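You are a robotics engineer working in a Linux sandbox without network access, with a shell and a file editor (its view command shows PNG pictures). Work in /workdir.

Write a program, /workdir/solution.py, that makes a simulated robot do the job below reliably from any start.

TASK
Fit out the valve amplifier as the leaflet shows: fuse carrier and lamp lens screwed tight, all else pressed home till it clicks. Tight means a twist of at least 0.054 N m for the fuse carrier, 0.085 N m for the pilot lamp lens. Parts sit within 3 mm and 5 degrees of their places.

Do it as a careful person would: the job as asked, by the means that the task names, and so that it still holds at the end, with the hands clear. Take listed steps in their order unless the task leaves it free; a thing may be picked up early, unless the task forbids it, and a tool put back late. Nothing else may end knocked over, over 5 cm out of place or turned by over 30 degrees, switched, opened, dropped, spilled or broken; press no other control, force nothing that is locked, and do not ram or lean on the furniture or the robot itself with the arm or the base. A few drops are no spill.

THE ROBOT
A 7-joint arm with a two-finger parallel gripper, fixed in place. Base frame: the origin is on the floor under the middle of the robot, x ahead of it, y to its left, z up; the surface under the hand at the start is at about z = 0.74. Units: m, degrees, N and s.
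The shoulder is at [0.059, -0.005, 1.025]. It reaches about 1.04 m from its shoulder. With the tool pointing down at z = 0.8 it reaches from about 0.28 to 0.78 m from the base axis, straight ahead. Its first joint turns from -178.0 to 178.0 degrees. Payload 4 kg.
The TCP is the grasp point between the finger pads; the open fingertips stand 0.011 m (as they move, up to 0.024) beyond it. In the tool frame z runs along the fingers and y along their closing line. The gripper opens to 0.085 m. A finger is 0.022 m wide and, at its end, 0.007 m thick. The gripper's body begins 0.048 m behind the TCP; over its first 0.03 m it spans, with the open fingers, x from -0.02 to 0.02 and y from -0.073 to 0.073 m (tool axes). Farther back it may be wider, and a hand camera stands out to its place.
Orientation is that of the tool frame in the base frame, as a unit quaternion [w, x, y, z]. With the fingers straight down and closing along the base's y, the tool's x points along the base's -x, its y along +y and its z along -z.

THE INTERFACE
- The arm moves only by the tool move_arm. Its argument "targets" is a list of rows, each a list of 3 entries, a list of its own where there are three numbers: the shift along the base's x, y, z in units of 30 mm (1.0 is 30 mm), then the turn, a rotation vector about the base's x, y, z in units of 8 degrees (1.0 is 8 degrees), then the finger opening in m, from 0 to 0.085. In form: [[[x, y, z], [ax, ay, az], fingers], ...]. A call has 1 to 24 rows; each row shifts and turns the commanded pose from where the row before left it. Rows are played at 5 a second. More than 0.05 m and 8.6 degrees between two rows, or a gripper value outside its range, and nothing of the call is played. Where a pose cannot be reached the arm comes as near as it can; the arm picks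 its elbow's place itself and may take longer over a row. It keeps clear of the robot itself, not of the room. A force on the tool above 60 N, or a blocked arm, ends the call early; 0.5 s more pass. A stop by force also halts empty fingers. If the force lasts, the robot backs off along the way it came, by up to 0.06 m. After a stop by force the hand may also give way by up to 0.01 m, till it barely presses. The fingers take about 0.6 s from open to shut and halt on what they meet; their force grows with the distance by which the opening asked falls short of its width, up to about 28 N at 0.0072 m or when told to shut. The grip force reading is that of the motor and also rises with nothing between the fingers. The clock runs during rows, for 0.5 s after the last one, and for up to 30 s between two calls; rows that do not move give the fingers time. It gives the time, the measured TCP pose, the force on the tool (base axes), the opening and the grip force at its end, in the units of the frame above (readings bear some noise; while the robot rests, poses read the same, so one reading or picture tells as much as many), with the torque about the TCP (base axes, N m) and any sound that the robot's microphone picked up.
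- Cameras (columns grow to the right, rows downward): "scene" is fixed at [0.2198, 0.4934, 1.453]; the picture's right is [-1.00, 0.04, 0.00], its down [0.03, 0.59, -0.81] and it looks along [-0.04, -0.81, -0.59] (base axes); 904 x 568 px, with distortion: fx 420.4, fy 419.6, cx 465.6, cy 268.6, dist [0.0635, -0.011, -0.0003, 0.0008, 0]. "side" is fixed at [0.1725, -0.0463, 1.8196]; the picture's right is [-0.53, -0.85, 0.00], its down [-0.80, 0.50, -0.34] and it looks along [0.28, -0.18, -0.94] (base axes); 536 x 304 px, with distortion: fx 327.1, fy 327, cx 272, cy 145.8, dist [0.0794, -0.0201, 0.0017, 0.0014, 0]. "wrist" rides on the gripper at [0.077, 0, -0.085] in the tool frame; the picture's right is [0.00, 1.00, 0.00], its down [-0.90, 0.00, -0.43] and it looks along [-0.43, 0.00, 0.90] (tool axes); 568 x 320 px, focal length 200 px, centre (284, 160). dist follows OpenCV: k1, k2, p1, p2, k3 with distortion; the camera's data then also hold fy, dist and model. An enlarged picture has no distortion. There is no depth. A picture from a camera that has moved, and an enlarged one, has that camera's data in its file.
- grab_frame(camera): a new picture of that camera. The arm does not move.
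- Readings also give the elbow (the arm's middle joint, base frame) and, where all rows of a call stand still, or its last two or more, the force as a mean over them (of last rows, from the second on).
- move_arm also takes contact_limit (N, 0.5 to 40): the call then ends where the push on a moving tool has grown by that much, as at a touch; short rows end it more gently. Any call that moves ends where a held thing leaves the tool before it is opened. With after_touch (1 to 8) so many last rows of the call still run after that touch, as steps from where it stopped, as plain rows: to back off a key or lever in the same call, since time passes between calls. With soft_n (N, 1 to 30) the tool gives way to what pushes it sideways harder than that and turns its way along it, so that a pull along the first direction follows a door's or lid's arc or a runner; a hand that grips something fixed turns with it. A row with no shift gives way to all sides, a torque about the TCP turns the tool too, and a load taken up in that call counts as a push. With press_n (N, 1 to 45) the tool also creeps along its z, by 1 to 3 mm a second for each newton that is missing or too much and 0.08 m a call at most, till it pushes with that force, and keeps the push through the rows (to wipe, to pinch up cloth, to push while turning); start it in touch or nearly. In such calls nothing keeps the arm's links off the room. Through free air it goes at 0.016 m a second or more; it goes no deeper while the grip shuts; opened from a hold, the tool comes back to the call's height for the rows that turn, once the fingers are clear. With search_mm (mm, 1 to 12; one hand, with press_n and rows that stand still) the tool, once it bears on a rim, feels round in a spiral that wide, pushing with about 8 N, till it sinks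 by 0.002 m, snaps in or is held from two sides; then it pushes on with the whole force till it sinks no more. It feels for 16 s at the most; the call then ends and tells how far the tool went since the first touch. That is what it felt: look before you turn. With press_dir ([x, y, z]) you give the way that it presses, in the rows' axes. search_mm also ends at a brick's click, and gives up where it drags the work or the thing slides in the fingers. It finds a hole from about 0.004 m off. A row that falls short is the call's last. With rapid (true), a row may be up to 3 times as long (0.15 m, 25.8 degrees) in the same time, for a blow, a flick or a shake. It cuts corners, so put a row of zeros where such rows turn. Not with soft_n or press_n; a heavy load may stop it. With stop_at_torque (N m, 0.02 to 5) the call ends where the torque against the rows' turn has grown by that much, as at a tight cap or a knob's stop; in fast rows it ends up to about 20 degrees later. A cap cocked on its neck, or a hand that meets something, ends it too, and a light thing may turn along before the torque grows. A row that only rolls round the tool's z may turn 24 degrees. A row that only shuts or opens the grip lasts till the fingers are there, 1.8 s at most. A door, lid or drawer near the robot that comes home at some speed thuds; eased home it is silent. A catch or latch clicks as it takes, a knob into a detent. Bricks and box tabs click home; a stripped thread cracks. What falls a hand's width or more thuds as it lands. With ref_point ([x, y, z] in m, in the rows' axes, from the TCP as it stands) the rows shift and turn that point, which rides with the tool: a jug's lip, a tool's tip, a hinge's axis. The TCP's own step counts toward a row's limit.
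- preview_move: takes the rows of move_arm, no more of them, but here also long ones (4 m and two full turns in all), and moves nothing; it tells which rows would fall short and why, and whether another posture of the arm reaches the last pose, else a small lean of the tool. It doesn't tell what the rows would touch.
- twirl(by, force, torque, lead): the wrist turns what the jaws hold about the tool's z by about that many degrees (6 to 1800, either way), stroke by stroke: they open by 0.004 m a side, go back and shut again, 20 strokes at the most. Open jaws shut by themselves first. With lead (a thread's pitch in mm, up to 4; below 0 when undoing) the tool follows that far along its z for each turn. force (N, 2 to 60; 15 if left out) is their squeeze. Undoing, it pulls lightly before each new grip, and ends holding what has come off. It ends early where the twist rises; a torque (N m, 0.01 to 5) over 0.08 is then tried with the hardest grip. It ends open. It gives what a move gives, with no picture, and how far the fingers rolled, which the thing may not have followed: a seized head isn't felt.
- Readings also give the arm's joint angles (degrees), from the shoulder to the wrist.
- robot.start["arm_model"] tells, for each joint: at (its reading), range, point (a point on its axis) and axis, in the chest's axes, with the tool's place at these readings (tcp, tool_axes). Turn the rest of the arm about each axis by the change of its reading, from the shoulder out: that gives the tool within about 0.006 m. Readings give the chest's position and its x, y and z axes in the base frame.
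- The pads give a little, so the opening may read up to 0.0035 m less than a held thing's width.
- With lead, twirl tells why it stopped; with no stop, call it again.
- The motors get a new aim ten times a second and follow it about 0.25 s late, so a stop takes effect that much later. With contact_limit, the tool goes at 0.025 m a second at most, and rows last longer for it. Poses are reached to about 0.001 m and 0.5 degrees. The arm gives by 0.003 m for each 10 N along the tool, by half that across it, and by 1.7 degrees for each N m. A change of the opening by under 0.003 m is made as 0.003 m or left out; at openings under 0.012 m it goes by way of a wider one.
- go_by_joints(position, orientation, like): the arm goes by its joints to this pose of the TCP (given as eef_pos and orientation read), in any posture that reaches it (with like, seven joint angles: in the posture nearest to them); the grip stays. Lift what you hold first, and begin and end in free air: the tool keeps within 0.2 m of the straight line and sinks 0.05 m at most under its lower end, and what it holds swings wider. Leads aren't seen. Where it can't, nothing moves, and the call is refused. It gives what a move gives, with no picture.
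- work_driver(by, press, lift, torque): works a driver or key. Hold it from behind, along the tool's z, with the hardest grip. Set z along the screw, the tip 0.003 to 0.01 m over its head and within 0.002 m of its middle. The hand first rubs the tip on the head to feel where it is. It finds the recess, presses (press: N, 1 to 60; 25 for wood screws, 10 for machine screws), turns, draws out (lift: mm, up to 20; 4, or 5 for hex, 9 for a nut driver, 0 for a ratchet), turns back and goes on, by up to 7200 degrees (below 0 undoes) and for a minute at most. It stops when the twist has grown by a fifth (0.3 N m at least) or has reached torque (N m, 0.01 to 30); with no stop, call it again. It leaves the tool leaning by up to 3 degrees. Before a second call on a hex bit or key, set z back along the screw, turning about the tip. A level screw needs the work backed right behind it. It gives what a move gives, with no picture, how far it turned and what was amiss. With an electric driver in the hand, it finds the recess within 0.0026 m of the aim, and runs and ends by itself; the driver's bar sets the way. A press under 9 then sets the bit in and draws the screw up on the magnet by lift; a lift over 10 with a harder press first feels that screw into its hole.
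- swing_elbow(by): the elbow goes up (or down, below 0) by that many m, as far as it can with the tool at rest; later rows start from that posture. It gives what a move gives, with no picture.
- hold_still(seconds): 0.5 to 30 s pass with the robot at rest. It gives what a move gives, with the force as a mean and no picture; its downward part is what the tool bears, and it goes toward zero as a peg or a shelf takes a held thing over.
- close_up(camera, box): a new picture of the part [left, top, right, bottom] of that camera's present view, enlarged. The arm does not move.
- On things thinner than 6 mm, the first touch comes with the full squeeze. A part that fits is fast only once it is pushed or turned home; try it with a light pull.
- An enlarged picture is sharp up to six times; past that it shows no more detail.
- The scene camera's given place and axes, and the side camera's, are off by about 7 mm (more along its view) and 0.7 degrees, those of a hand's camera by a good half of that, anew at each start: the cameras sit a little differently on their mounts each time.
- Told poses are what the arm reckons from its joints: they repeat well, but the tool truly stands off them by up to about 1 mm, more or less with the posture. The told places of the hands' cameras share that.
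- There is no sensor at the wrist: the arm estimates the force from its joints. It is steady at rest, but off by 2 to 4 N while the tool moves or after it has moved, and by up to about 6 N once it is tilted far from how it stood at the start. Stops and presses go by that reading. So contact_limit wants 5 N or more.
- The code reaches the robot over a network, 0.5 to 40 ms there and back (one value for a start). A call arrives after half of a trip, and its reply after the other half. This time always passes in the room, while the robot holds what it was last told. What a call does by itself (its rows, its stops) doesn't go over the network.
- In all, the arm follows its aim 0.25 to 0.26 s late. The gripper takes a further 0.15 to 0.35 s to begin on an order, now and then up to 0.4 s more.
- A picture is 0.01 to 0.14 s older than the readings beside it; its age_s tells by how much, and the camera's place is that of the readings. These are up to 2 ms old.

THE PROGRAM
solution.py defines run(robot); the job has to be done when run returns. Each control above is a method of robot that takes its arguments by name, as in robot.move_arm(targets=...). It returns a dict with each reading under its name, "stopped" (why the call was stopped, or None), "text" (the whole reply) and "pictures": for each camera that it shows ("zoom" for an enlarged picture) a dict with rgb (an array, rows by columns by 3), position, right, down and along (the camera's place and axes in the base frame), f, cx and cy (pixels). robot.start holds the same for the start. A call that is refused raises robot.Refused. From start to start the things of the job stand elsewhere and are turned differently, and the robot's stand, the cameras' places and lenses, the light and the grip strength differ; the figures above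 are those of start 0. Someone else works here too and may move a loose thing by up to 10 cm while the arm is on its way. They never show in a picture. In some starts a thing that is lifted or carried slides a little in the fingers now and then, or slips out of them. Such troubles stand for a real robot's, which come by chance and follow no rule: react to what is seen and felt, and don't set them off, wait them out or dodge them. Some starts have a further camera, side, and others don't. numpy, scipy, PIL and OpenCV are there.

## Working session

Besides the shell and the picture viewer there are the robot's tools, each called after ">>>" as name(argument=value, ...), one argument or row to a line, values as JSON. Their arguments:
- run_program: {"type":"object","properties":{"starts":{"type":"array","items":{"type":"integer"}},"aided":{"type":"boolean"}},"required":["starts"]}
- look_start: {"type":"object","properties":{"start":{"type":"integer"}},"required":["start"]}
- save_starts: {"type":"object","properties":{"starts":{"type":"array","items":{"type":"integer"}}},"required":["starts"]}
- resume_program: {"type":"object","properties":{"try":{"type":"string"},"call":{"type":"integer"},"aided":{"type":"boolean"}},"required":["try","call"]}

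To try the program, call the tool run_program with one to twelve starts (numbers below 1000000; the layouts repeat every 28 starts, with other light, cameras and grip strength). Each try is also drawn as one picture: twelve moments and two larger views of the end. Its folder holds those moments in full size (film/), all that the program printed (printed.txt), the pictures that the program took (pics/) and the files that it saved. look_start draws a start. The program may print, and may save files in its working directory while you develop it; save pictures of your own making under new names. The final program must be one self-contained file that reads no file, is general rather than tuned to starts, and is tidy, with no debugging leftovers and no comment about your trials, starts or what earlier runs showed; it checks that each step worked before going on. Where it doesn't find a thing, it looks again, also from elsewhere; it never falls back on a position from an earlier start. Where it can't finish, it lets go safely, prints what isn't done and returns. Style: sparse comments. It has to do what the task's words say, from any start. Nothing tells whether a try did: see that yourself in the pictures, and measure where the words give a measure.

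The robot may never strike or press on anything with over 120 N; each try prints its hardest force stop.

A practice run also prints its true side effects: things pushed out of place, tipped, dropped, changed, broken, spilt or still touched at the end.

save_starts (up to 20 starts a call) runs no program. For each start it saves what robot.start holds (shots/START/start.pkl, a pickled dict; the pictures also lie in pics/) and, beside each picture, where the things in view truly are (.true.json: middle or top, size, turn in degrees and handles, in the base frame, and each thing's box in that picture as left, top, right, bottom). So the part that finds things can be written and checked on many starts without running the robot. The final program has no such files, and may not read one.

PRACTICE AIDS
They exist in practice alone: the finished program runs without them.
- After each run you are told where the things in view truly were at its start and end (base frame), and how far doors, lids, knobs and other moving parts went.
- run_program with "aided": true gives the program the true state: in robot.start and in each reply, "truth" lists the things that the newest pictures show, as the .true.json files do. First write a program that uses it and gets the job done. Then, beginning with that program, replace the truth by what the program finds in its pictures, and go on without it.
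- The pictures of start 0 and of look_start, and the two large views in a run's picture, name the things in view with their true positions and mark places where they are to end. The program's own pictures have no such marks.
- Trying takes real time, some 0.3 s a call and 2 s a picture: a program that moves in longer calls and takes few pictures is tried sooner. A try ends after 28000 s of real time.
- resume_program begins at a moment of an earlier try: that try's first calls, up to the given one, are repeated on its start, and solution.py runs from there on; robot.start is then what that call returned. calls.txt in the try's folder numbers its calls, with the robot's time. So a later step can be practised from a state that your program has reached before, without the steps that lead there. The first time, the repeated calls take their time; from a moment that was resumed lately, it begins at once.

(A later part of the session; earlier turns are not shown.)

View /workdir/tmp/a.png

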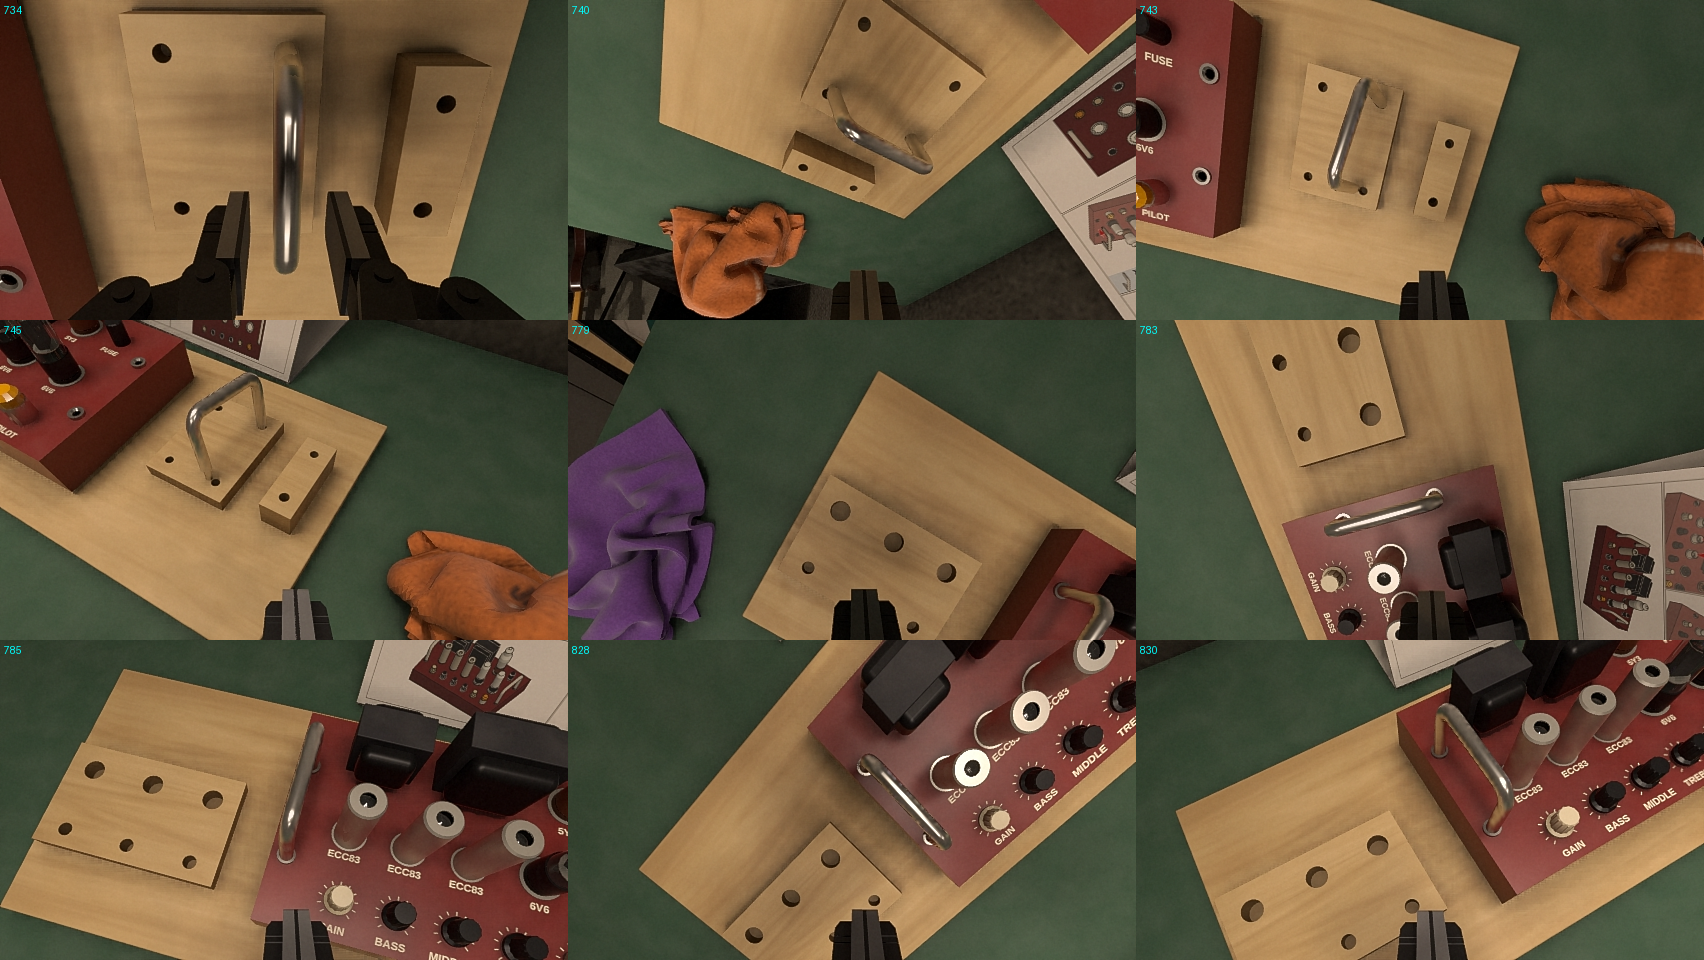

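```bash
cd /workdir; cat src/g_fit.py; cat dev/load.py; cat src/f_colour.py | sed -n 35,90p
```

```text
# ---------------------------------------------------------------- fitting a part's shape to pictures


@functools.lru_cache(maxsize=None)
def samples(kind, count=260):
    """Points spread over a part and over a halo round it, with normals, in the part's frame."""
    edges = np.r_[0, np.cumsum(kind.sides)]
    fine = np.linspace(0, edges[-1], 2000, endpoint=False)
    area = np.cumsum(np.interp(fine, edges, kind.radii))
    s = np.interp((np.arange(count) + 0.5) / count * area[-1], area, fine)
    side = np.searchsorted(edges, s) - 1
    finishes = np.array(kind.finishes)[side]
    radius = np.interp(s, edges, kind.radii) * np.where(finishes == "glass", 0.5, 1)
    around = heading(np.arange(count) * 137.508)
    points = radius[:, None] * around + np.interp(s, edges, kind.heights)[:, None] * UP
    normals = kind.normals[side, :1] * around + kind.normals[side, 1:] * UP

    corners = np.c_[kind.radii, kind.heights]
    slopes = np.radians(np.r_[np.linspace(-85, -15, 30), np.zeros(60), np.linspace(15, 85, 30)])
    outward = np.c_[np.cos(slopes), np.sin(slopes)]
    base = corners[(outward @ corners.T).argmax(1)]
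    base[30:90, 1] = np.linspace(0, kind.length, 60)
    base[30:90, 0] = np.max([kind.radius_at(base[30:90, 1] + d * MM) for d in (-2, 0, 2)], 0)
    base += 2.5 * MM * outward
    halo = base[:, :1] * around[:120] + base[:, 1:] * UP
    halo_normals = outward[:, :1] * around[:120] + outward[:, 1:] * UP
    return (np.c_[np.vstack([points, halo]), np.ones(count + 120)].T.astype(np.float32),
            np.vstack([normals, halo_normals]).T.astype(np.float32),
            np.array([FINISHES[name] for name in finishes], np.float32), finishes == kind.mark)


def region_score(kind, middle, axis, views):
    """How well the colours in the views agree with the part at each of these poses, from -1 to 1."""
    points, normals, finish, marked = samples(kind)
    n = len(finish)
    frame, foot = frame_along(axis), middle - axis * kind.length / 2
    rising = frame[:, 2].astype(np.float32) @ normals[:, :n]
    total, weight, mark, mark_weight = np.zeros((4, len(middle)))
    for view in views:
        some = np.flatnonzero(view.inside(view.project(middle), -5))
        if not len(some):
            continue
        lens = np.array([[view.focal[0], 0, view.centre[0]], [0, view.focal[1], view.centre[1]], [0, 0, 1]])
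        pose = np.concatenate([frame[some], (foot[some] - view.at)[..., None]], -1)
        u, v, z = np.moveaxis((lens @ view.axes.T @ pose).astype(np.float32) @ points, 1, 0)
        u, v = u / z, v / z
        seen = cv2.remap(view.room, u, v, cv2.INTER_NEAREST) > z
        maps = cv2.remap(view.maps, u, v, cv2.INTER_LINEAR)
        sight = unit(view.at - middle[some]).astype(np.float32)
        facing = (sight[:, None] @ frame[some].astype(np.float32))[:, 0] @ normals
        area = np.maximum(facing[:, :n], 0)
        mirrors_ground = 2 * area * rising[some] < sight[:, 2:] - 0.25
        area *= 1 - finish[:, 5] * mirrors_ground
        rim = np.maximum(1 - np.abs(facing[:, n:]) / 0.35, 0) * seen[:, n:]
        area *= seen[:, :n] / (area.sum(1, keepdims=True) + 1e-6)
        value = area * (finish[:, 0] + np.einsum("hnc,nc->hn", maps[:, :n], finish[:, 1:5]))
        share = area.sum(1)
        total[some] += value.sum(1) - 0.8 * share * (rim * maps[:, n:, 0]).sum(1) / (rim.sum(1) + 0.5)
        weight[some] += np.sqrt(share)
        mark[some] += value @ marked
        mark_weight[some] += area @ marked
    return 0.7 * total / np.maximum(weight + 0.3, 2.0) + 0.3 * mark / (mark_weight + 0.4 * marked.mean())


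def holes_for(kind):
    """Where the foot of such a part is when it stands in something, and how much higher it may be."""
    return ([(part.foot, 0) for part in HOLDERS if part.kind is kind]
            + [(seat.home.foot, seat.rim - seat.home.foot[2]) for seat in SEATS if seat.home.kind is kind])


def rest_gaps(kind, middle, axis, world, spacing=0.007):
    """How far the part at each pose hovers over the bench, on its lower and its higher side, and sinks in."""
    heights = np.r_[kind.heights[1:-1], np.arange(spacing, kind.length - MM, spacing)]
    radii = np.r_[kind.radii[1:-1], kind.radius_at(heights[len(kind.radii) - 2:])]
    down = unit(axis * axis[:, 2:] - UP + 1e-4 * EX)
    rings = np.stack([down, -down, np.cross(axis, down), np.cross(down, axis)], 1)
    spokes = (heights - kind.length / 2)[:, None, None] * axis[:, None, None] + radii[:, None, None] * rings[:, None]
    gaps = world.distance(middle[:, None, None] + spokes, reach=0.012, loose=False).reshape(len(middle), -1)
    ahead = (spokes * unit(axis * [1, 1, 0] + 1e-4 * EX)[:, None, None]).sum(-1).reshape(gaps.shape)
    sides = np.array([np.where(sign * ahead > -0.1 * kind.length, gaps, 0.012).min(1) for sign in (-1, 1)])
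    low_end = middle - axis * np.sign(axis[:, 2:]) * kind.length / 2
    for hole, play in holes_for(kind):
        upright = (np.abs(axis[:, 2]) if play and kind is SMALL else axis[:, 2]) > 0.95
        held = upright & (np.linalg.norm(low_end[:, :2] - hole[:2], axis=1) < 0.005)
        rise = low_end[held, 2] - hole[2]
        sides[:, held] = rise - rise.clip(0, play)
    return np.maximum(sides.min(0), 0), np.maximum(sides.max(0), 0), np.maximum(-sides.min(0), 0)


def climb(score, middle, axis, shift, tilt, rounds, tries=24):
    """Improves several poses at once by trying others near them."""
    chance = np.random.default_rng(0)
    rows = np.arange(len(middle))
    for k in range(rounds):
        scale = 0.2 ** (k / (rounds - 1)) * chance.choice([0, 0.5, 1, 1], (len(middle), tries, 2))
        scale[:, 0] = 0
        middles = middle[:, None] + shift * scale[..., :1] * chance.normal(size=(len(middle), tries, 3))
        axes = unit(axis[:, None] + np.radians(tilt) * scale[..., 1:] * chance.normal(size=middles.shape))
        scores = score(middles.reshape(-1, 3), axes.reshape(-1, 3)).reshape(-1, tries)
        best = scores.argmax(1)
        middle, axis, scores = middles[rows, best], axes[rows, best], scores[rows, best]
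    return middle, axis, scores


def resting_score(kind, views, world):
    def score(middle, axis):
        hover, teeter, sink = (np.clip(gap / MM - 0.5, 0, None) for gap in rest_gaps(kind, middle, axis, world))
        misfit = 0.02 * np.minimum(hover, 8) + 0.012 * np.minimum(teeter, 5) + 0.04 * sink
        return region_score(kind, middle, axis, views) - misfit
    return score


def visible_edges(part, view, spacing):
    """Points and tangents of the part's contour and rims as the view sees them."""
    kind, frame = part.kind, part.frame
    eye = (view.at - part.foot) @ frame
    points, tangents = [], []
    for i, (radial, axial) in enumerate(kind.normals):
        if radial > 0.3 and kind.finishes[i] != "pins":
            count = max(1, round(kind.sides[i] / spacing))
            t = (np.arange(count) + 0.5) / count
            r, h = (x[i] + t * (x[i + 1] - x[i]) for x in (kind.radii, kind.heights))
            cosine = (r - axial * (eye[2] - h) / radial) / max(np.hypot(*eye[:2]), 1e-6)
            r, h, cosine = (x[np.abs(cosine) < 1] for x in (r, h, cosine))
            for sign in (-1, 1):
                out = heading(bearing(eye) + sign * np.degrees(np.arccos(cosine)))
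                points.append(r[:, None] * out + h[:, None] * UP)
                tangents.append(radial * UP - axial * out)
    rims = [(h * MM, r * MM, None) for h, r in kind.rings]
    rims += [(kind.heights[i], kind.radii[i], i) for i in range(1, len(kind.sides)) if kind.grips]
    for h, r, i in rims:
        count = round(2 * np.pi * r / spacing)
        out = heading(np.arange(count) * 360 / count)
        ring = r * out + h * UP
        sight = unit(eye - ring)
        if i is None:
            shown = np.arange(count) % 2 == 0
        else:
            before, after = ((sight * (normal[0] * out + normal[1] * UP)).sum(1) for normal in kind.normals[i - 1:][:2])
            sharp = kind.normals[i - 1] @ kind.normals[i] < 0.75 or kind.finishes[i - 1] != kind.finishes[i]
            shown = (np.maximum(before, after) > 0) & (sharp | (np.minimum(before, after) < 0))
            shown &= not kind.finishes[i - 1] == kind.finishes[i] == "pins"
        points.append(ring[shown])
        tangents.append(np.cross(UP, out)[shown])
    points, tangents = (np.vstack([np.zeros((0, 3)), *x]) for x in (points, tangents))
    path = points[:, None] + unit(eye - points)[:, None] * np.arange(0.002, kind.length, 0.002)[:, None]
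    side = np.clip(np.searchsorted(kind.heights, path[..., 2]) - 1, 0, len(kind.sides) - 1)
    solid = np.array([{"glass": 0.5, "pins": 0.4}.get(name, 1.0) for name in kind.finishes])[side]
    within = np.hypot(path[..., 0], path[..., 1]) < solid * kind.radius_at(path[..., 2]) - 0.4 * MM
    free = ~(within & (path[..., 2] > 0) & (path[..., 2] < kind.length - MM)).any(1)
    return part.foot + points[free] @ frame.T, tangents[free] @ frame.T


def edge_profiles(part, view, moves, offsets, others):
    """For each edge point, the edge strength across it, and how far each move shifts it that way."""
    points, tangents = map(np.vstack, zip(*[visible_edges(piece, view, 0.0016) for piece in part.pieces()]))
    pixels = view.project(points)
    depth = (points - view.at) @ view.axes[:, 2]
    shown = view.inside(pixels, 4)
    column, row = np.round(pixels[shown]).astype(int).T
    shown[shown] = (view.depth[row, column] > depth[shown] - 0.004) & ~view.hidden[row, column]
    path = points[:, None] + unit(view.at - points)[:, None] * np.arange(0.004, 0.1, 0.005)[:, None]
    shown &= distance_to(others, path).min(1) > -MM
    if shown.sum() < 5:
        return np.zeros((0, len(offsets))), np.zeros((0, len(moves)))
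    points, tangents, pixels = points[shown], tangents[shown], pixels[shown]
    scale = (view.focal[0] / depth[shown])[:, None]
    along = unit(view.project(points + 1e-4 * tangents) - pixels)
    across = along[:, ::-1] * [1, -1]
    strip = 0
    for step in np.linspace(-0.6, 0.6, 5) * MM:
        grid = (pixels + step * scale * along)[:, None] + offsets[:, None] * (scale * across)[:, None]
        strip = strip + cv2.remap(view.soft, *cv2.split(grid.astype(np.float32)), cv2.INTER_CUBIC,
                                  borderMode=cv2.BORDER_REPLICATE) / 5
    slope = np.gradient(strip, axis=1) / ((offsets[1] - offsets[0]) * scale[..., None])
    strength = np.linalg.norm(slope, axis=-1) + np.linalg.norm(slope - slope.mean(-1, keepdims=True), axis=-1)
    strength /= ndimage.maximum_filter1d(strength, 15, axis=1) + 0.25
    shifts = [view.project(points + 1e-3 * (shift + np.cross(spin, points - part.middle))) - pixels
              for shift, spin in moves]
    return strength, np.stack([(d * across).sum(1) for d in shifts], 1) / scale * 1e3


def snap_to_edges(part, views, shifts=np.eye(3), spins=None, reach=2.0, others=()):
    """The part moved, along these shifts and about these axes, till its edges lie on those seen."""
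    chance = np.random.default_rng(0)
    offsets = np.arange(-60, 61) * 0.1 * MM
    lever = max(part.kind.length * 0.4, part.kind.radius)
    others = [other for other in others if other is not part and np.linalg.norm(other.middle - part.middle) < 0.16]
    for spread in (reach / 2, 0.25):
        axes = part.frame.T[:3 if part.kind is HANDLE else 2] if spins is None else spins
        moves = [(shift * MM, np.zeros(3)) for shift in shifts] + [(np.zeros(3), a * MM / lever) for a in axes]
        strength, effect = map(np.vstack, zip(*[edge_profiles(part, v, moves, offsets, others) for v in views]))
        if len(strength) < 12:
            return replace(part, score=0.0)
        best, rows = np.zeros(len(moves)), np.arange(len(strength))
        for size in np.geomspace(spread, 0.04, 12):
            smooth = ndimage.gaussian_filter1d(strength, max(size * 3, 0.5), axis=1)
            trials = best + size * chance.normal(size=(400, len(moves)))
            place = np.clip((trials @ effect.T - offsets[0]) / (offsets[1] - offsets[0]) + 0.5, 0, len(offsets) - 1)
            scores = smooth[rows, place.astype(int)].mean(1)
            best = trials[np.argsort(-scores)[:12]].mean(0)
        part = part.moved(*np.tensordot(best, np.array(moves), 1))
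    return replace(part, score=scores.max() - strength.mean())


def colours_at(view, points):
    """The log colours that the view shows at a grid of points; None where the bench hides them."""
    u, v = cv2.split(view.project(points).astype(np.float32))
    shown = cv2.remap(view.room, u, v, cv2.INTER_NEAREST) > (points - view.at) @ view.axes[:, 2]
    return cv2.remap(log_colour(view), u, v, cv2.INTER_LINEAR) - view.cast if shown.mean() > 0.7 else None


def closed_on_top(shield, views):
    """How plainly the closed end, a ring that mirrors the mat round a hole, is at the top and not at the foot."""
    total = 0
    rings = np.array([4, 7, 9, 10.5])[:, None, None] * MM * heading(np.arange(0, 360, 10)) @ shield.frame.T
    for sign, end in ((1, shield.at(shield.kind.length)), (-1, shield.foot)):
        view = max(views, key=lambda view: sign * unit(view.at - end) @ shield.axis)
        colours = colours_at(view, end + rings)
        if sign * unit(view.at - end) @ shield.axis > 0.2 and colours is not None:
            step, face = np.median(colours[1] - colours[0], 0), np.vstack(colours[1:])
            green = max(np.median(face[:, 1] - face[:, 0]) - 0.03, 0)
            closed = step.mean() + 3.5 * step.std() + 4 * green - 0.5 * face.mean(1).std() - 0.2
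            total += sign * 0.7 * np.clip(closed, -0.3, 0.4)
    return total


def pins_at_foot(valve, views):
    """How plainly the fine stripes of the pins are at the foot and not at the top."""
    total, heights = 0, np.arange(1, 5.6, 0.5) * MM
    for sign, end in ((1, valve.at(heights)), (-1, valve.at(valve.kind.length - heights))):
        stripes = []
        for view in views:
            across = np.arange(-5.5, 5.6, 0.25)[:, None] * MM * unit(np.cross(valve.axis, view.at - valve.middle))
            colours = colours_at(view, end[:, None] + across)
            if colours is not None:
                light = colours.mean((0, 2))
                stripes.append(np.median(np.abs(light[4:] + light[:-4] - 2 * light[2:-2])))
        if stripes:
            total += sign * 2 * np.clip(np.mean(stripes) - 0.09, -0.05, 0.1)
    return total


END_TESTS = {SHIELD: closed_on_top, SMALL: pins_at_foot}
import glob,pickle,time,sys
for _f in sorted(glob.glob('/workdir/src/*.py')): exec(compile(open(_f).read(),_f,'exec'))
np.set_printoptions(precision=4,suppress=True,linewidth=170)
sys.path.insert(0,'/workdir/dev')
from mont import mont
class Fake:
    Refused=KeyError
    def __init__(s,start): s.start=start
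def start_of(n): return pickle.load(open(f'/workdir/shots/{n}/start.pkl','rb'))
def truth_of(n):
    import json
    seen={}
    for f in glob.glob(f'/workdir/shots/{n}/pics/*.true.json'):
        for t in json.load(open(f))['things']: seen[(t['name'],tuple(t['centre']))]=t
    return list(seen.values())
        if z > 0.035 and radius < 0.012:
            cv2.circle(mask, np.round(pixel).astype(int), int((radius + 0.002) * 1.15 * view.focal[0] / z), 1, -1)
    return mask > 0


def log_colour(view):
    return np.log(cv2.GaussianBlur(view.rgb.astype(np.float32), (0, 0), 0.9) + 3)


def colour_cast(views, world):
    offsets = []
    for view in views:
        surface, colour = backdrop(view, world)[0], log_colour(view)
        offsets += [np.median(colour[surface == kind], 0) - plain for kind, plain in PLAIN_LIGHT.items()
                    if (surface == kind).mean() > 0.08]
    return np.median(offsets, 0).astype(np.float32)


def local_mean(image, weight, radius):
    small = [cv2.resize(x, None, fx=0.125, fy=0.125, interpolation=cv2.INTER_AREA) for x in (image * weight, weight)]
    total, count = (cv2.GaussianBlur(x, (0, 0), radius / 8) for x in small)
    return cv2.resize(total / (count + 1e-3), image.shape[::-1])


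def sort_pixels(view, world, cast):
    """Maps of how much each pixel looks like a loose thing and like each finish."""
    view.cast = cast
    r, g, b = cv2.split(log_colour(view) - cast)
    warm, blue = r - g, b - g
    surface, view.depth, level = backdrop(view, world)
    scale = view.focal[0] / np.median(view.depth[surface > 0] if surface.any() else view.depth)
    slack = np.ones((2 * int(0.003 * scale) + 1,) * 2, np.uint8)
    looks = {MAT: step_up(-warm, 0.13, 0.09) * step_up(-blue, 0.10, 0.10) * step_up(g, 2.9, 0.6),
             WOOD: step_up(-blue - 0.1 * np.maximum(4.6 - g, 0), 0.26, 0.1) * step_up(warm, 0.08, 0.08)
             * step_up(-warm, -0.38, 0.1) * step_up(blue, -0.97, 0.2) * step_up(g, 3.2, 0.5),
             RED: step_up(warm, 0.28, 0.15) * step_up(blue + np.maximum(3.9 - g, 0), -0.45, 0.15)}
    too_dark = np.zeros_like(g)
    for kind, darkest_shadow in ((RED, 0.8), (MAT, 0.62), (WOOD, 0.62)):
        top = cv2.erode(((surface == kind) & level).astype(np.uint8), slack).astype(np.float32)
        too_dark += top * step_up(local_mean(g, top * looks[kind], 0.015 * scale) - g, darkest_shadow, 0.3)
    sheen = top * step_up(g, 4.8, 0.2)
    for channel, tolerance in ((blue, 0.07), (g, 0.10)):
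        sheen = sheen * step_up(-np.abs(channel - local_mean(channel, top, 0.015 * scale)), -tolerance, 0.04)
    bare = np.max([looks[kind] * cv2.dilate((surface == kind).astype(np.uint8), slack) for kind in looks], 0)
    loose = 1 - np.maximum(bare * (1 - too_dark), cv2.erode(sheen, np.ones((3, 3))))
    grey = step_up(-np.hypot(warm - 0.02, blue + 0.08), -0.32, 0.15)
    dark = np.max([step_up(-g, -4.5, 0.5) * grey, step_up(-np.maximum(r, b), -3.5, 0.4), too_dark * bare], 0)
    pale = step_up(g, 4.45, 0.6) * grey
    orange = np.maximum(step_up(warm, 0.3, 0.12) * step_up(-blue, 0.4, 0.2), step_up(-blue, 0.9, 0.3)) * (1 - dark)
    _, patches, stats, _ = cv2.connectedComponentsWithStats((orange * loose > 0.3).astype(np.uint8))
    orange[(stats[:, cv2.CC_STAT_AREA] > (0.05 * scale) ** 2)[patches]] = 0
    view.hidden = hand_mask(view)
    known = (cv2.erode((surface > 0).astype(np.uint8), slack) > 0) & ~view.hidden
    view.room = (view.depth + np.float32(0.003)) * known
    view.maps = np.dstack([loose, dark * loose, pale * loose, orange * loose]).astype(np.float32)
    return view
```

```bash
cd /workdir; grep -l "examine.*handle" runs/*/log.txt | sed 's/runs.//; s/.log.txt//' | tr '\n' ' '; echo; grep -h "examine.*handle" runs/*/log.txt | grep -v "tilt   0.0" | cut -c1-170 | head -20; cat dev/exp.py | sed -n 30,80p; du -sh runs; nproc
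```

```text
015_start10 016_start6 017_start0 017_start11 017_start12 017_start13 017_start3 017_start5 017_start6 017_start7 017_start8 018_start1 018_start10 018_start2 018_start31 018_start32 018_start33 018_start34 018_start35 018_start39 018_start9 019_start56 019_start57 019_start58 019_start59 019_start60 019_start61 019_start62 019_start63 019_start64 019_start66 019_start68 019_start69 022_start20 022_start24 
  examine #85 LOST handle      [  58.7 -257.3  774.5] az   83 tilt 175.3 sc 0.51 no truth
  examine #87 handle      [   8.3 -222.6  769.8] az  174 tilt 176.9 sc 0.12 no truth moved [-1.6  4.  -4.4] 1
  examine #88 handle      [  47.6 -256.9  773.5] az   93 tilt 175.6 sc 0.13 no truth moved [ 0.2  0.2 -1.5] 2
  examine #94 LOST handle      [  43.6 -256.7  774.7] az   81 tilt 175.6 sc 0.45 no truth
  examine #96 handle      [  61.  -257.   773.6] az   78 tilt 175.2 sc 0.11 no truth moved [ 0.5  0.2 -1.3] 0
  examine #97 handle      [  61.1 -254.6  768.1] az  -25 tilt 180.0 sc 0.12 no truth moved [ 0.1  2.3 -5.6] 5
  examine #99 handle      [   8.5 -223.7  770.3] az  175 tilt 177.0 sc 0.11 no truth moved [-1.8  2.9 -3.8] 1
  examine #100 LOST handle      [   8.5 -223.7  770.3] az  175 tilt 177.0 sc 0.11 no truth
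  examine #102 handle      [  95.7 -215.8  770.6] az   -1 tilt 177.2 sc 0.10 no truth moved [ 0.6 10.3 -3.9] 1
  examine #86 handle      [278.5  27.7 774. ] az   13 tilt  90.4 sc 0.21 no truth moved [ 0.4 -0.2 -1.3] 0
  examine #91 LOST handle      [-186.5  -41.3  795.7] az -111 tilt  77.8 sc 0.18 no truth
  examine #93 handle      [-186.7  -41.6  793.7] az -111 tilt  75.3 sc 0.27 no truth moved [-0.4 -0.1 -0.7] 2
  examine #84 handle      [  49.8 -224.4  746. ] az  -90 tilt  90.5 sc 0.22 no truth moved [-0.6  8.6 -0. ] 1
  examine #84 handle      [  49.5 -225.8  745.2] az  -90 tilt  89.7 sc 0.26 no truth moved [-0.1  7.2 -1. ] 0
  examine #86 handle      [-150.  -231.3  745.4] az  -90 tilt  90.1 sc 0.26 no truth moved [ 0.2 -0.7  0.1] 0
  examine #88 handle      [-150.6 -230.2  745.2] az  -90 tilt  89.5 sc 0.25 no truth moved [ 0.  -0.9  0.1] 0
  examine #90 handle      [-150.4 -230.8  745.3] az  -90 tilt  89.5 sc 0.25 no truth moved [-0.6 -0.8 -0.2] 0
  examine #92 handle      [-150.2 -231.   745.4] az  -90 tilt  89.6 sc 0.25 no truth moved [ 0.  -1.   0.2] 0
  examine #103 handle      [309.6  20.4 786.7] az -180 tilt   6.8 sc 0.29 no truth moved [-0.4  0.4 -5.3] 7
  examine #105 LOST handle      [309.6  20.4 786.7] az -180 tilt   6.8 sc 0.29 no truth
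def setup(robot,n=0,cal=None):
    st=start_of(n); arm=Arm(Fake(st)); w=World(); M=Mover(arm,w); eyes=Eyes(M); arm.robot=DevRobot(robot,n); arm.robot.start['chest position']=st['chest position']; arm.reading=robot.start
    o,yaw,eyes.mount=pickle.load(open(cal or f'/workdir/dev/cal{n}.pkl','rb')); arm.set_bench(o,yaw); arm.opening=min(arm.width,0.085)
    return arm,eyes,w,M
class X:
    def __init__(s,robot,n=0):
        s.arm,s.eyes,s.W,s.M=setup(robot,n)
    def T(s,p,r,tag=''):
        p=np.array(p); s.M.travel(p,r); brief(s.arm,tag)
    def show(s,tag,zoom=4,spin=0,off=0.025):
        arm=s.arm; v=View(arm.robot.first['pictures']['scene'],arm)
        p=v.at+v.axes[:,2]*0.40; z=v.axes[:,1]; x=turn(z,spin)@v.axes[:,2]; r=np.array([x,np.cross(z,x),z]).T
        s.T(p,r,'show'); arm.call('hold_still',seconds=0.5); keep(fixed_zoom(arm,p+off*z,zoom),tag)
    def tr(s,name,near=None):
        T={}
        for cam in ('wrist','scene'):
            for t in things(s.arm,s.arm.robot.grab_frame(camera=cam).get('truth',[]),name): T[tuple(t['centre'])]=t
        for t in T.values():
            if near is None or np.linalg.norm(t['c'][:2]-near[:2])<0.05: print('   TRUTH',t['name'],(t['c']*1000).round(1),'tilt',t['tilt'],'yaw',t['yaw'],t['foot_top_z'],{k:v for k,v in t.items() if k not in('name','c','tilt','yaw','foot_top_z','centre','size','box')})
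    def pick(s,xy,tipz,w,az,tag,open_=0.022,lift=0.04):
        arm=s.arm; r=hand_axes(az,0); arm.opening=min(w+open_,0.085); z=tipz+tip_reach(w)
        s.T([*xy,z+0.06],r,'above '+tag); arm.call('hold_still',seconds=0.5)
        keep(s.eyes.wrist(np.array([*xy,tipz]),0.07),tag)
        arm.line(np.array([*xy,z]),step=0.02); brief(arm,'down')
        arm.fingers(0.0); brief(arm,'shut')
        arm.shift(lift*UP,step=0.015); brief(arm,'up'); keep(s.eyes.wrist(arm.p-0.02*UP,0.08),'held')
    def press(s,n,rows=10,**k):
        s.arm.play([s.arm.row()]*rows,press_n=n,press_dir=[0,0,-1],**k); brief(s.arm,f'press{n}{k}')
ALL=[HANDLE,HANDLE,BULB,FUSE,LENS]+[CREAM_KNOB]*2+[BLACK_KNOB]*3+[SMALL]*3+[SHIELD]*3+[RECTIFIER]+[POWER]*2
TN={HANDLE:'handle',BULB:'bulb',FUSE:'fuse',LENS:'lens',CREAM_KNOB:'knob',BLACK_KNOB:'knob',SMALL:'small',SHIELD:'shield',RECTIFIER:'rect',POWER:'power'}
def desc(p): return f"{p.kind.name[:11]:11s} {(p.middle*1000).round(1)} az {bearing(p.axis):4.0f} tilt {angle_between(p.axis,UP):5.1f} sc {p.score:.2f}"
def overlay(v,parts,col=(255,255,0)):
    im=(255*(v.rgb/255.)**0.75).astype(np.uint8)
    for p in parts:
        if not v.inside(v.project(p.middle),-80): continue
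        for q in v.project(np.vstack([visible_edges(x,v,0.0016)[0] for x in p.pieces()])):
            if v.inside(q): im[int(round(q[1])),int(round(q[0]))]=col
    return im
def which(robot):
    pos=robot.start['pictures']['scene']['position']
    for n in range(14):
        if np.allclose(start_of(n)['pictures']['scene']['position'],pos,atol=1e-5): return n
11G	runs
2
```

```bash
cd /workdir; sed -i "s/TN={HANDLE:'handle'/TN={HANDLE:'bow'/" dev/exp.py; for f in $(grep -l "examine.*handle.*tilt  *[1-9]" runs/*/log.txt); do echo $f; awk '/== seat 17/{f=1} f' $f | grep -vE "^    c[0-9]|chassis|held|hover" | cut -c1-130 | head -30; done 2>&1 | tail -90; ls dev/t3*.py dev/t2[5-9].py | while read f; do echo $f $(head -1 $f | cut -c1-100); done
```

```text
  survey #84 found 1/2
       handle      [278.   28.5 773.9] az   14 tilt  87.9 sc 0.28
  survey
  survey #85 found 1/2
       handle      [278.1  27.9 775.3] az   12 tilt  90.3 sc 0.39
  examine #86 handle      [278.5  27.7 774. ] az   13 tilt  90.4 sc 0.21 no truth moved [ 0.4 -0.2 -1.3] 0
  take tilt  90 cam+ w 12 open 23 h 62 lean  40 cost 6.1 at [310.4  16.4 795.2]
  confirm #87 region 0.17 off [ 0.4  0.1 -5.2] edge 0.15 off [-1.1 -0.2  0. ] no truth
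  done #89 no truth
== seat 18 handle right grommets call 943 sim 1986 real 2057
  survey
  survey #90 found 1/1
       handle      [-186.5  -41.3  795.7] az -111 tilt  77.8 sc 0.18
  examine #91 LOST handle      [-186.5  -41.3  795.7] az -111 tilt  77.8 sc 0.18 no truth
PRINT handle, right grommets: a handle is not where it was
  survey
  survey #92 found 1/1
       handle      [-186.3  -41.5  794.4] az -113 tilt  74.9 sc 0.25
  examine #93 handle      [-186.7  -41.6  793.7] az -111 tilt  75.3 sc 0.27 no truth moved [-0.4 -0.1 -0.7] 2
  take tilt  48 cam+ w 12 open 28 h 60 lean  27 cost 2.0 at [-200.3  -76.1  819.7]
  confirm #94 region 0.16 off [ 0.4 -0.  -0. ] edge 0.29 off [-0.1  0.2  0. ] no truth
  done #96 no truth
END sim 2283 real 2237 calls 1080 cpu 201 wait {'go_by_joints': 4, 'hold_still': 2, 'grab_frame': 2, 'move_arm': 1370, 'close_up':
runs/018_start34/log.txt
== seat 17 handle left grommets call 704 sim 1478 real 1754
  examine #79 handle      [309.7  20.5 791.8] az  180 tilt   0.0 sc 0.31 no truth moved [-0.3  0.5 -0.2] 0
  take tilt  20 cam+ w 12 open 28 h 55 lean  20 cost 0.7 at [309.7  14.9 835.8]
  confirm #80 region 0.22 off [0. 0. 0.] edge 0.14 off [0.6 1.8 0. ] no truth
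PRINT handle, left grommets: a handle seems to have been moved
  examine #81 handle      [310.1  20.2 791.8] az   70 tilt   0.0 sc 0.32 no truth moved [ 0.4 -0.3  0.1] 0
  take tilt  20 cam- w 12 open 28 h 55 lean  20 cost 1.0 at [310.1  14.6 835.8]
  done #83 no truth
== seat 18 handle right grommets call 747 sim 1581 real 1845
  examine #84 handle      [  49.8 -224.4  746. ] az  -90 tilt  90.5 sc 0.22 no truth moved [-0.6  8.6 -0. ] 1
  take tilt  90 cam- w 12 open 23 h 62 lean  40 cost 6.4 at [  67.7 -253.1  767.3]
  confirm #85 region 0.14 off [ 0.5  1.2 -0. ] edge 0.18 off [1.3 0.5 0. ] no truth
  done #87 no truth
END sim 1644 real 1895 calls 778 cpu 152 wait {'go_by_joints': 2, 'hold_still': 1, 'grab_frame': 2, 'move_arm': 1246, 'close_up': 
runs/019_start62/log.txt
== seat 17 handle left grommets call 705 sim 1405 real 1430
  examine #79 handle      [309.9  20.  791.8] az  -53 tilt   0.0 sc 0.33 no truth moved [-0.1 -0.  -0.2] 0
  take tilt  20 cam+ w 12 open 28 h 55 lean  20 cost 0.7 at [309.9  14.3 835.8]
  confirm #80 region 0.22 off [0. 0. 0.] edge 0.14 off [0.9 1.2 0. ] no truth
PRINT handle, left grommets: a handle seems to have been moved
  examine #81 handle      [310.   19.9 792. ] az -106 tilt   0.0 sc 0.32 no truth moved [ 0.1 -0.1  0.3] 0
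  take tilt  20 cam- w 12 open 28 h 55 lean  20 cost 1.0 at [310.   14.2 836. ]
  done #83 no truth
== seat 18 handle right grommets call 748 sim 1492 real 1491
  examine #84 handle      [  49.5 -225.8  745.2] az  -90 tilt  89.7 sc 0.26 no truth moved [-0.1  7.2 -1. ] 0
  take tilt  90 cam+ w 12 open 23 h 62 lean   0 cost 5.3 at [  49.6 -254.2  766.3]
  confirm #85 region 0.12 off [-0.   0.   1.3] edge 0.21 off [ 0.1 -0.1  0. ] no truth
  put_down
  put at handle      [-150.2 -230.6  745.4] az  -90 tilt  90.1 sc 0.26
  examine #86 handle      [-150.  -231.3  745.4] az  -90 tilt  90.1 sc 0.26 no truth moved [ 0.2 -0.7  0.1] 0
  take tilt  90 cam+ w 12 open 23 h 62 lean   0 cost 5.2 at [-150.  -259.8  766.4]
  confirm #87 region 0.14 off [ 0.   0.  -0.2] edge 0.19 off [-0.3 -0.4  0. ] no truth
  put_down
  put at handle      [-150.6 -229.3  745.1] az  -90 tilt  90.0 sc 0.26
  examine #88 handle      [-150.6 -230.2  745.2] az  -90 tilt  89.5 sc 0.25 no truth moved [ 0.  -0.9  0.1] 0
  take tilt  90 cam+ w 12 open 23 h 62 lean   0 cost 5.2 at [-150.6 -258.5  766.5]
  confirm #89 region 0.11 off [0.3 0.4 0.8] edge 0.19 off [0.2 0.1 0. ] no truth
  put_down
  put at handle      [-149.9 -230.   745.5] az  -90 tilt  89.9 sc 0.25
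  examine #90 handle      [-150.4 -230.8  745.3] az  -90 tilt  89.5 sc 0.25 no truth moved [-0.6 -0.8 -0.2] 0
  take tilt  90 cam+ w 12 open 23 h 62 lean   1 cost 5.2 at [-150.7 -259.1  766.5]
  confirm #91 region 0.11 off [ 0.5 -0.4  0. ] edge 0.19 off [ 0.1 -0.   0. ] no truth
  put_down
  put at handle      [-150.2 -230.   745.2] az  -90 tilt  90.0 sc 0.25
  examine #92 handle      [-150.2 -231.   745.4] az  -90 tilt  89.6 sc 0.25 no truth moved [ 0.  -1.   0.2] 0
runs/019_start63/log.txt
== seat 17 handle left grommets call 1086 sim 2207 real 2152
  examine #99 handle      [250.7  20.2 792.8] az  -11 tilt   0.0 sc 0.22 no truth moved [0.7 0.2 0.8] 0
  take tilt   0 cam- w 12 open 28 h 55 lean   0 cost 0.6 at [250.7  20.2 837.8]
  confirm #100 region 0.13 off [0. 0. 0.] edge 0.27 off [-1.1 -0.6  0. ] no truth
  done #102 no truth
== seat 18 handle right grommets call 1121 sim 2261 real 2210
  examine #103 handle      [309.6  20.4 786.7] az -180 tilt   6.8 sc 0.29 no truth moved [-0.4  0.4 -5.3] 7
  take tilt   0 cam+ w 12 open 28 h 55 lean   7 cost 0.7 at [304.2  20.4 831.3]
  confirm #104 region -0.16 off [0. 0. 0.] edge 0.04 off [ 1.5 -0.2  0. ] no truth
PRINT handle, right grommets: a handle seems to have been moved
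  examine #105 LOST handle      [309.6  20.4 786.7] az -180 tilt   6.8 sc 0.29 no truth
PRINT handle, right grommets: a handle is not where it was
  survey
  survey #106 found 1/1
       handle      [310.  20. 792.] az    0 tilt   0.0 sc 0.33
  examine #107 handle      [308.4  21.8 789.6] az  -13 tilt   0.0 sc 0.22 no truth moved [-1.6  1.8 -2.4] 0
  take tilt  25 cam+ w 12 open 28 h 55 lean  25 cost 0.9 at [312.3  16.  833.1]
  confirm #108 region 0.24 off [0. 0. 0.] edge 0.20 off [-0.6 -1.7  0. ] no truth
  done #110 no truth
END sim 2454 real 2352 calls 1220 cpu 312 wait {'go_by_joints': 2, 'hold_still': 2, 'grab_frame': 3, 'move_arm': 1365, 'close_up':
dev/t25.py exec(open('/workdir/dev/off.py').read())
dev/t26.py import glob,re,sys
dev/t27.py exec(open('/workdir/dev/off.py').read())
dev/t28.py exec(open('/workdir/dev/off.py').read())
dev/t29.py import sys; A=sys.argv[:]; sys.argv=['x']; __name__='x'
dev/t3.py exec(open('/workdir/dev/exp.py').read())
dev/t30.py exec(open('/workdir/dev/off.py').read())
dev/t31.py exec(open('/workdir/dev/off.py').read())
dev/t32.py import glob,re,sys,numpy as np
dev/t33.py exec(open('/workdir/dev/off.py').read())
```

```bash
cd /workdir; cat dev/off.py; cat dev/t33.py; grep -h "examine.*handle" runs/01[789]*/log.txt runs/022*/log.txt | grep "tilt   0.0" | awk '{print}' | sed 's/.*handle *//; s/az.*sc/sc/; s/no truth.*//' | tr '\n' ' ' | cut -c1-2500
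```

```text
exec(open('/workdir/dev/exp.py').read())
import os
from PIL import Image
KN={k.name:k for k in ALL}
def des(t): return Part(KN[t[0]],*t[1:])
def mkview(s):
    v=View.__new__(View); v.picture=s; v.rgb=s['rgb']; v.focal=np.array([s['f'],s.get('fy',s['f'])]); v.centre=np.array([s['cx'],s['cy']])-0.5
    v.dist=s.get('dist'); v.at=s['at']; v.axes=s['axes']; v.hand=s.get('hand'); return v
def loaddump(f):
    D=pickle.load(open(f,'rb')); W=World(); W.unseen=[]
    D['V']=[sort_pixels(mkview(s),W,D['cast']) for s in D['views']]
    S=Scout.__new__(Scout); S.world=W; S.cast=D['cast']; D['S']=S
    if 'part' in D: D['P']=des(D['part']); W.loose=[D['P']]+[des(t) for t in D.get('others',[])]
    return D
def dumps(pat,kind): return sorted(glob.glob(f'/workdir/runs/{pat}*/*_{kind}.pkl'))
def nm(f): return '/'.join(f.split('/')[-2:]).replace('_start','s').split('_')[0]
exec(open('/workdir/dev/off.py').read())
for f in sys.argv[1:]:
    D=loaddump(f); W=D['S'].world; print(f,len(D['V']))
    xs=np.arange(-0.64,0.68,0.02)
    for y in np.arange(0.28,-0.42,-0.03):
        P=np.c_[xs,0*xs+y,0*xs+0.75]
        for _ in range(130): P[:,2]+=MM*(W.distance(P)<0.008)
        n=0
        for v in D['V']:
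            px=v.project(P); d=(P-v.at)@v.axes[:,2]; ok=v.inside(px,5)&(d>0); c,r=np.round(px[ok]).astype(int).T; ok[ok]=v.room[r,c]>d[ok]; n=n+ok
        print(f'{y:5.2f}',''.join('.123456789'[min(k,9)] for k in n))
[250.1  19.9 791.7] sc 0.30  [309.7  19.9 791.6] sc 0.35  [250.7  20.2 792.3] sc 0.28  [310.5  20.4 792.1] sc 0.29  [250.9  19.8 793.4] sc 0.23  [310.9  19.8 790.9] sc 0.22  [250.   20.3 792.3] sc 0.32  [309.9  20.5 792.2] sc 0.33  [309.8  20.4 792. ] sc 0.34  [249.9  19.9 791.5] sc 0.30  [310.1  19.9 791.5] sc 0.30  [250.2  19.7 791.6] sc 0.24  [-165.1    0.7  825. ] sc 0.23  [309.8  19.5 791.7] sc 0.30  [250.5  19.7 791.9] sc 0.31  [310.1  19.8 792. ] sc 0.29  [249.9  19.7 792.1] sc 0.29  [309.8  19.9 791.4] sc 0.30  [249.8  20.  792.1] sc 0.28  [309.7  20.  791.9] sc 0.33  [249.5  20.5 792.2] sc 0.24  [309.2  20.3 792.3] sc 0.26  [249.9  20.1 792. ] sc 0.28  [309.9  20.1 792. ] sc 0.33  [249.   20.2 791.1] sc 0.29  [309.7  20.3 792.1] sc 0.32  [250.   20.2 792.9] sc 0.30  [310.1  20.3 792.9] sc 0.32  [250.2  19.9 791.6] sc 0.27  [310.2  19.9 791.5] sc 0.28  [250.5  19.6 791.6] sc 0.23  [250.   20.3 791.9] sc 0.29  [309.7  20.5 791.8] sc 0.31  [310.1  20.2 791.8] sc 0.32  [248.8  19.8 791.1] sc 0.27  [308.6  20.5 790.8] sc 0.24  [249.8  19.9 792.4] sc 0.29  [309.8  19.9 792.2] sc 0.27  [250.4  19.6 792.3] sc 0.34  [310.1  19.8 792.1] sc 0.38  [250.   19.9 791.2] sc 0.22  [310.6  19.6 790.3] sc 0.25  [249.8  20.2 791.9] sc 0.29  [309.9  20.3 792.2] sc 0.30  [249.5  20.6 792.8] sc 0.29  [309.8  20.9 792.3] sc 0.31  [250.1  19.8 791.6] sc 0.28  [310.1  19.7 791.2] sc 0.26  [249.9  19.9 791.9] sc 0.29  [249.8  20.3 792. ] sc 0.29  [310.   19.6 791.9] sc 0.30  [249.9  20.2 791.8] sc 0.29  [309.7  19.9 791.7] sc 0.35  [249.9  19.9 792.1] sc 0.28  [309.9  20.  791.8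] sc 0.33  [310.   19.9 792. ] sc 0.32  [250.7  20.2 792.8] sc 0.22  [308.4  21.8 789.6] sc 0.22  [250.   19.7 791.8] sc 0.29  [310.   20.  791.5] sc 0.32  [250.2  20.  792.2] sc 0.27  [310.1  19.6 791.9] sc 0.32  [250.1  20.4 793.3] sc 0.26  [310.1  20.3 793.1] sc 0.30  [250.2  19.5 791.9] sc 0.27  [310.2  19.4 791.1] sc 0.29  [249.7  19.6 791.3] sc 0.30  [249.9  19.9 791.7] sc 0.28  
```

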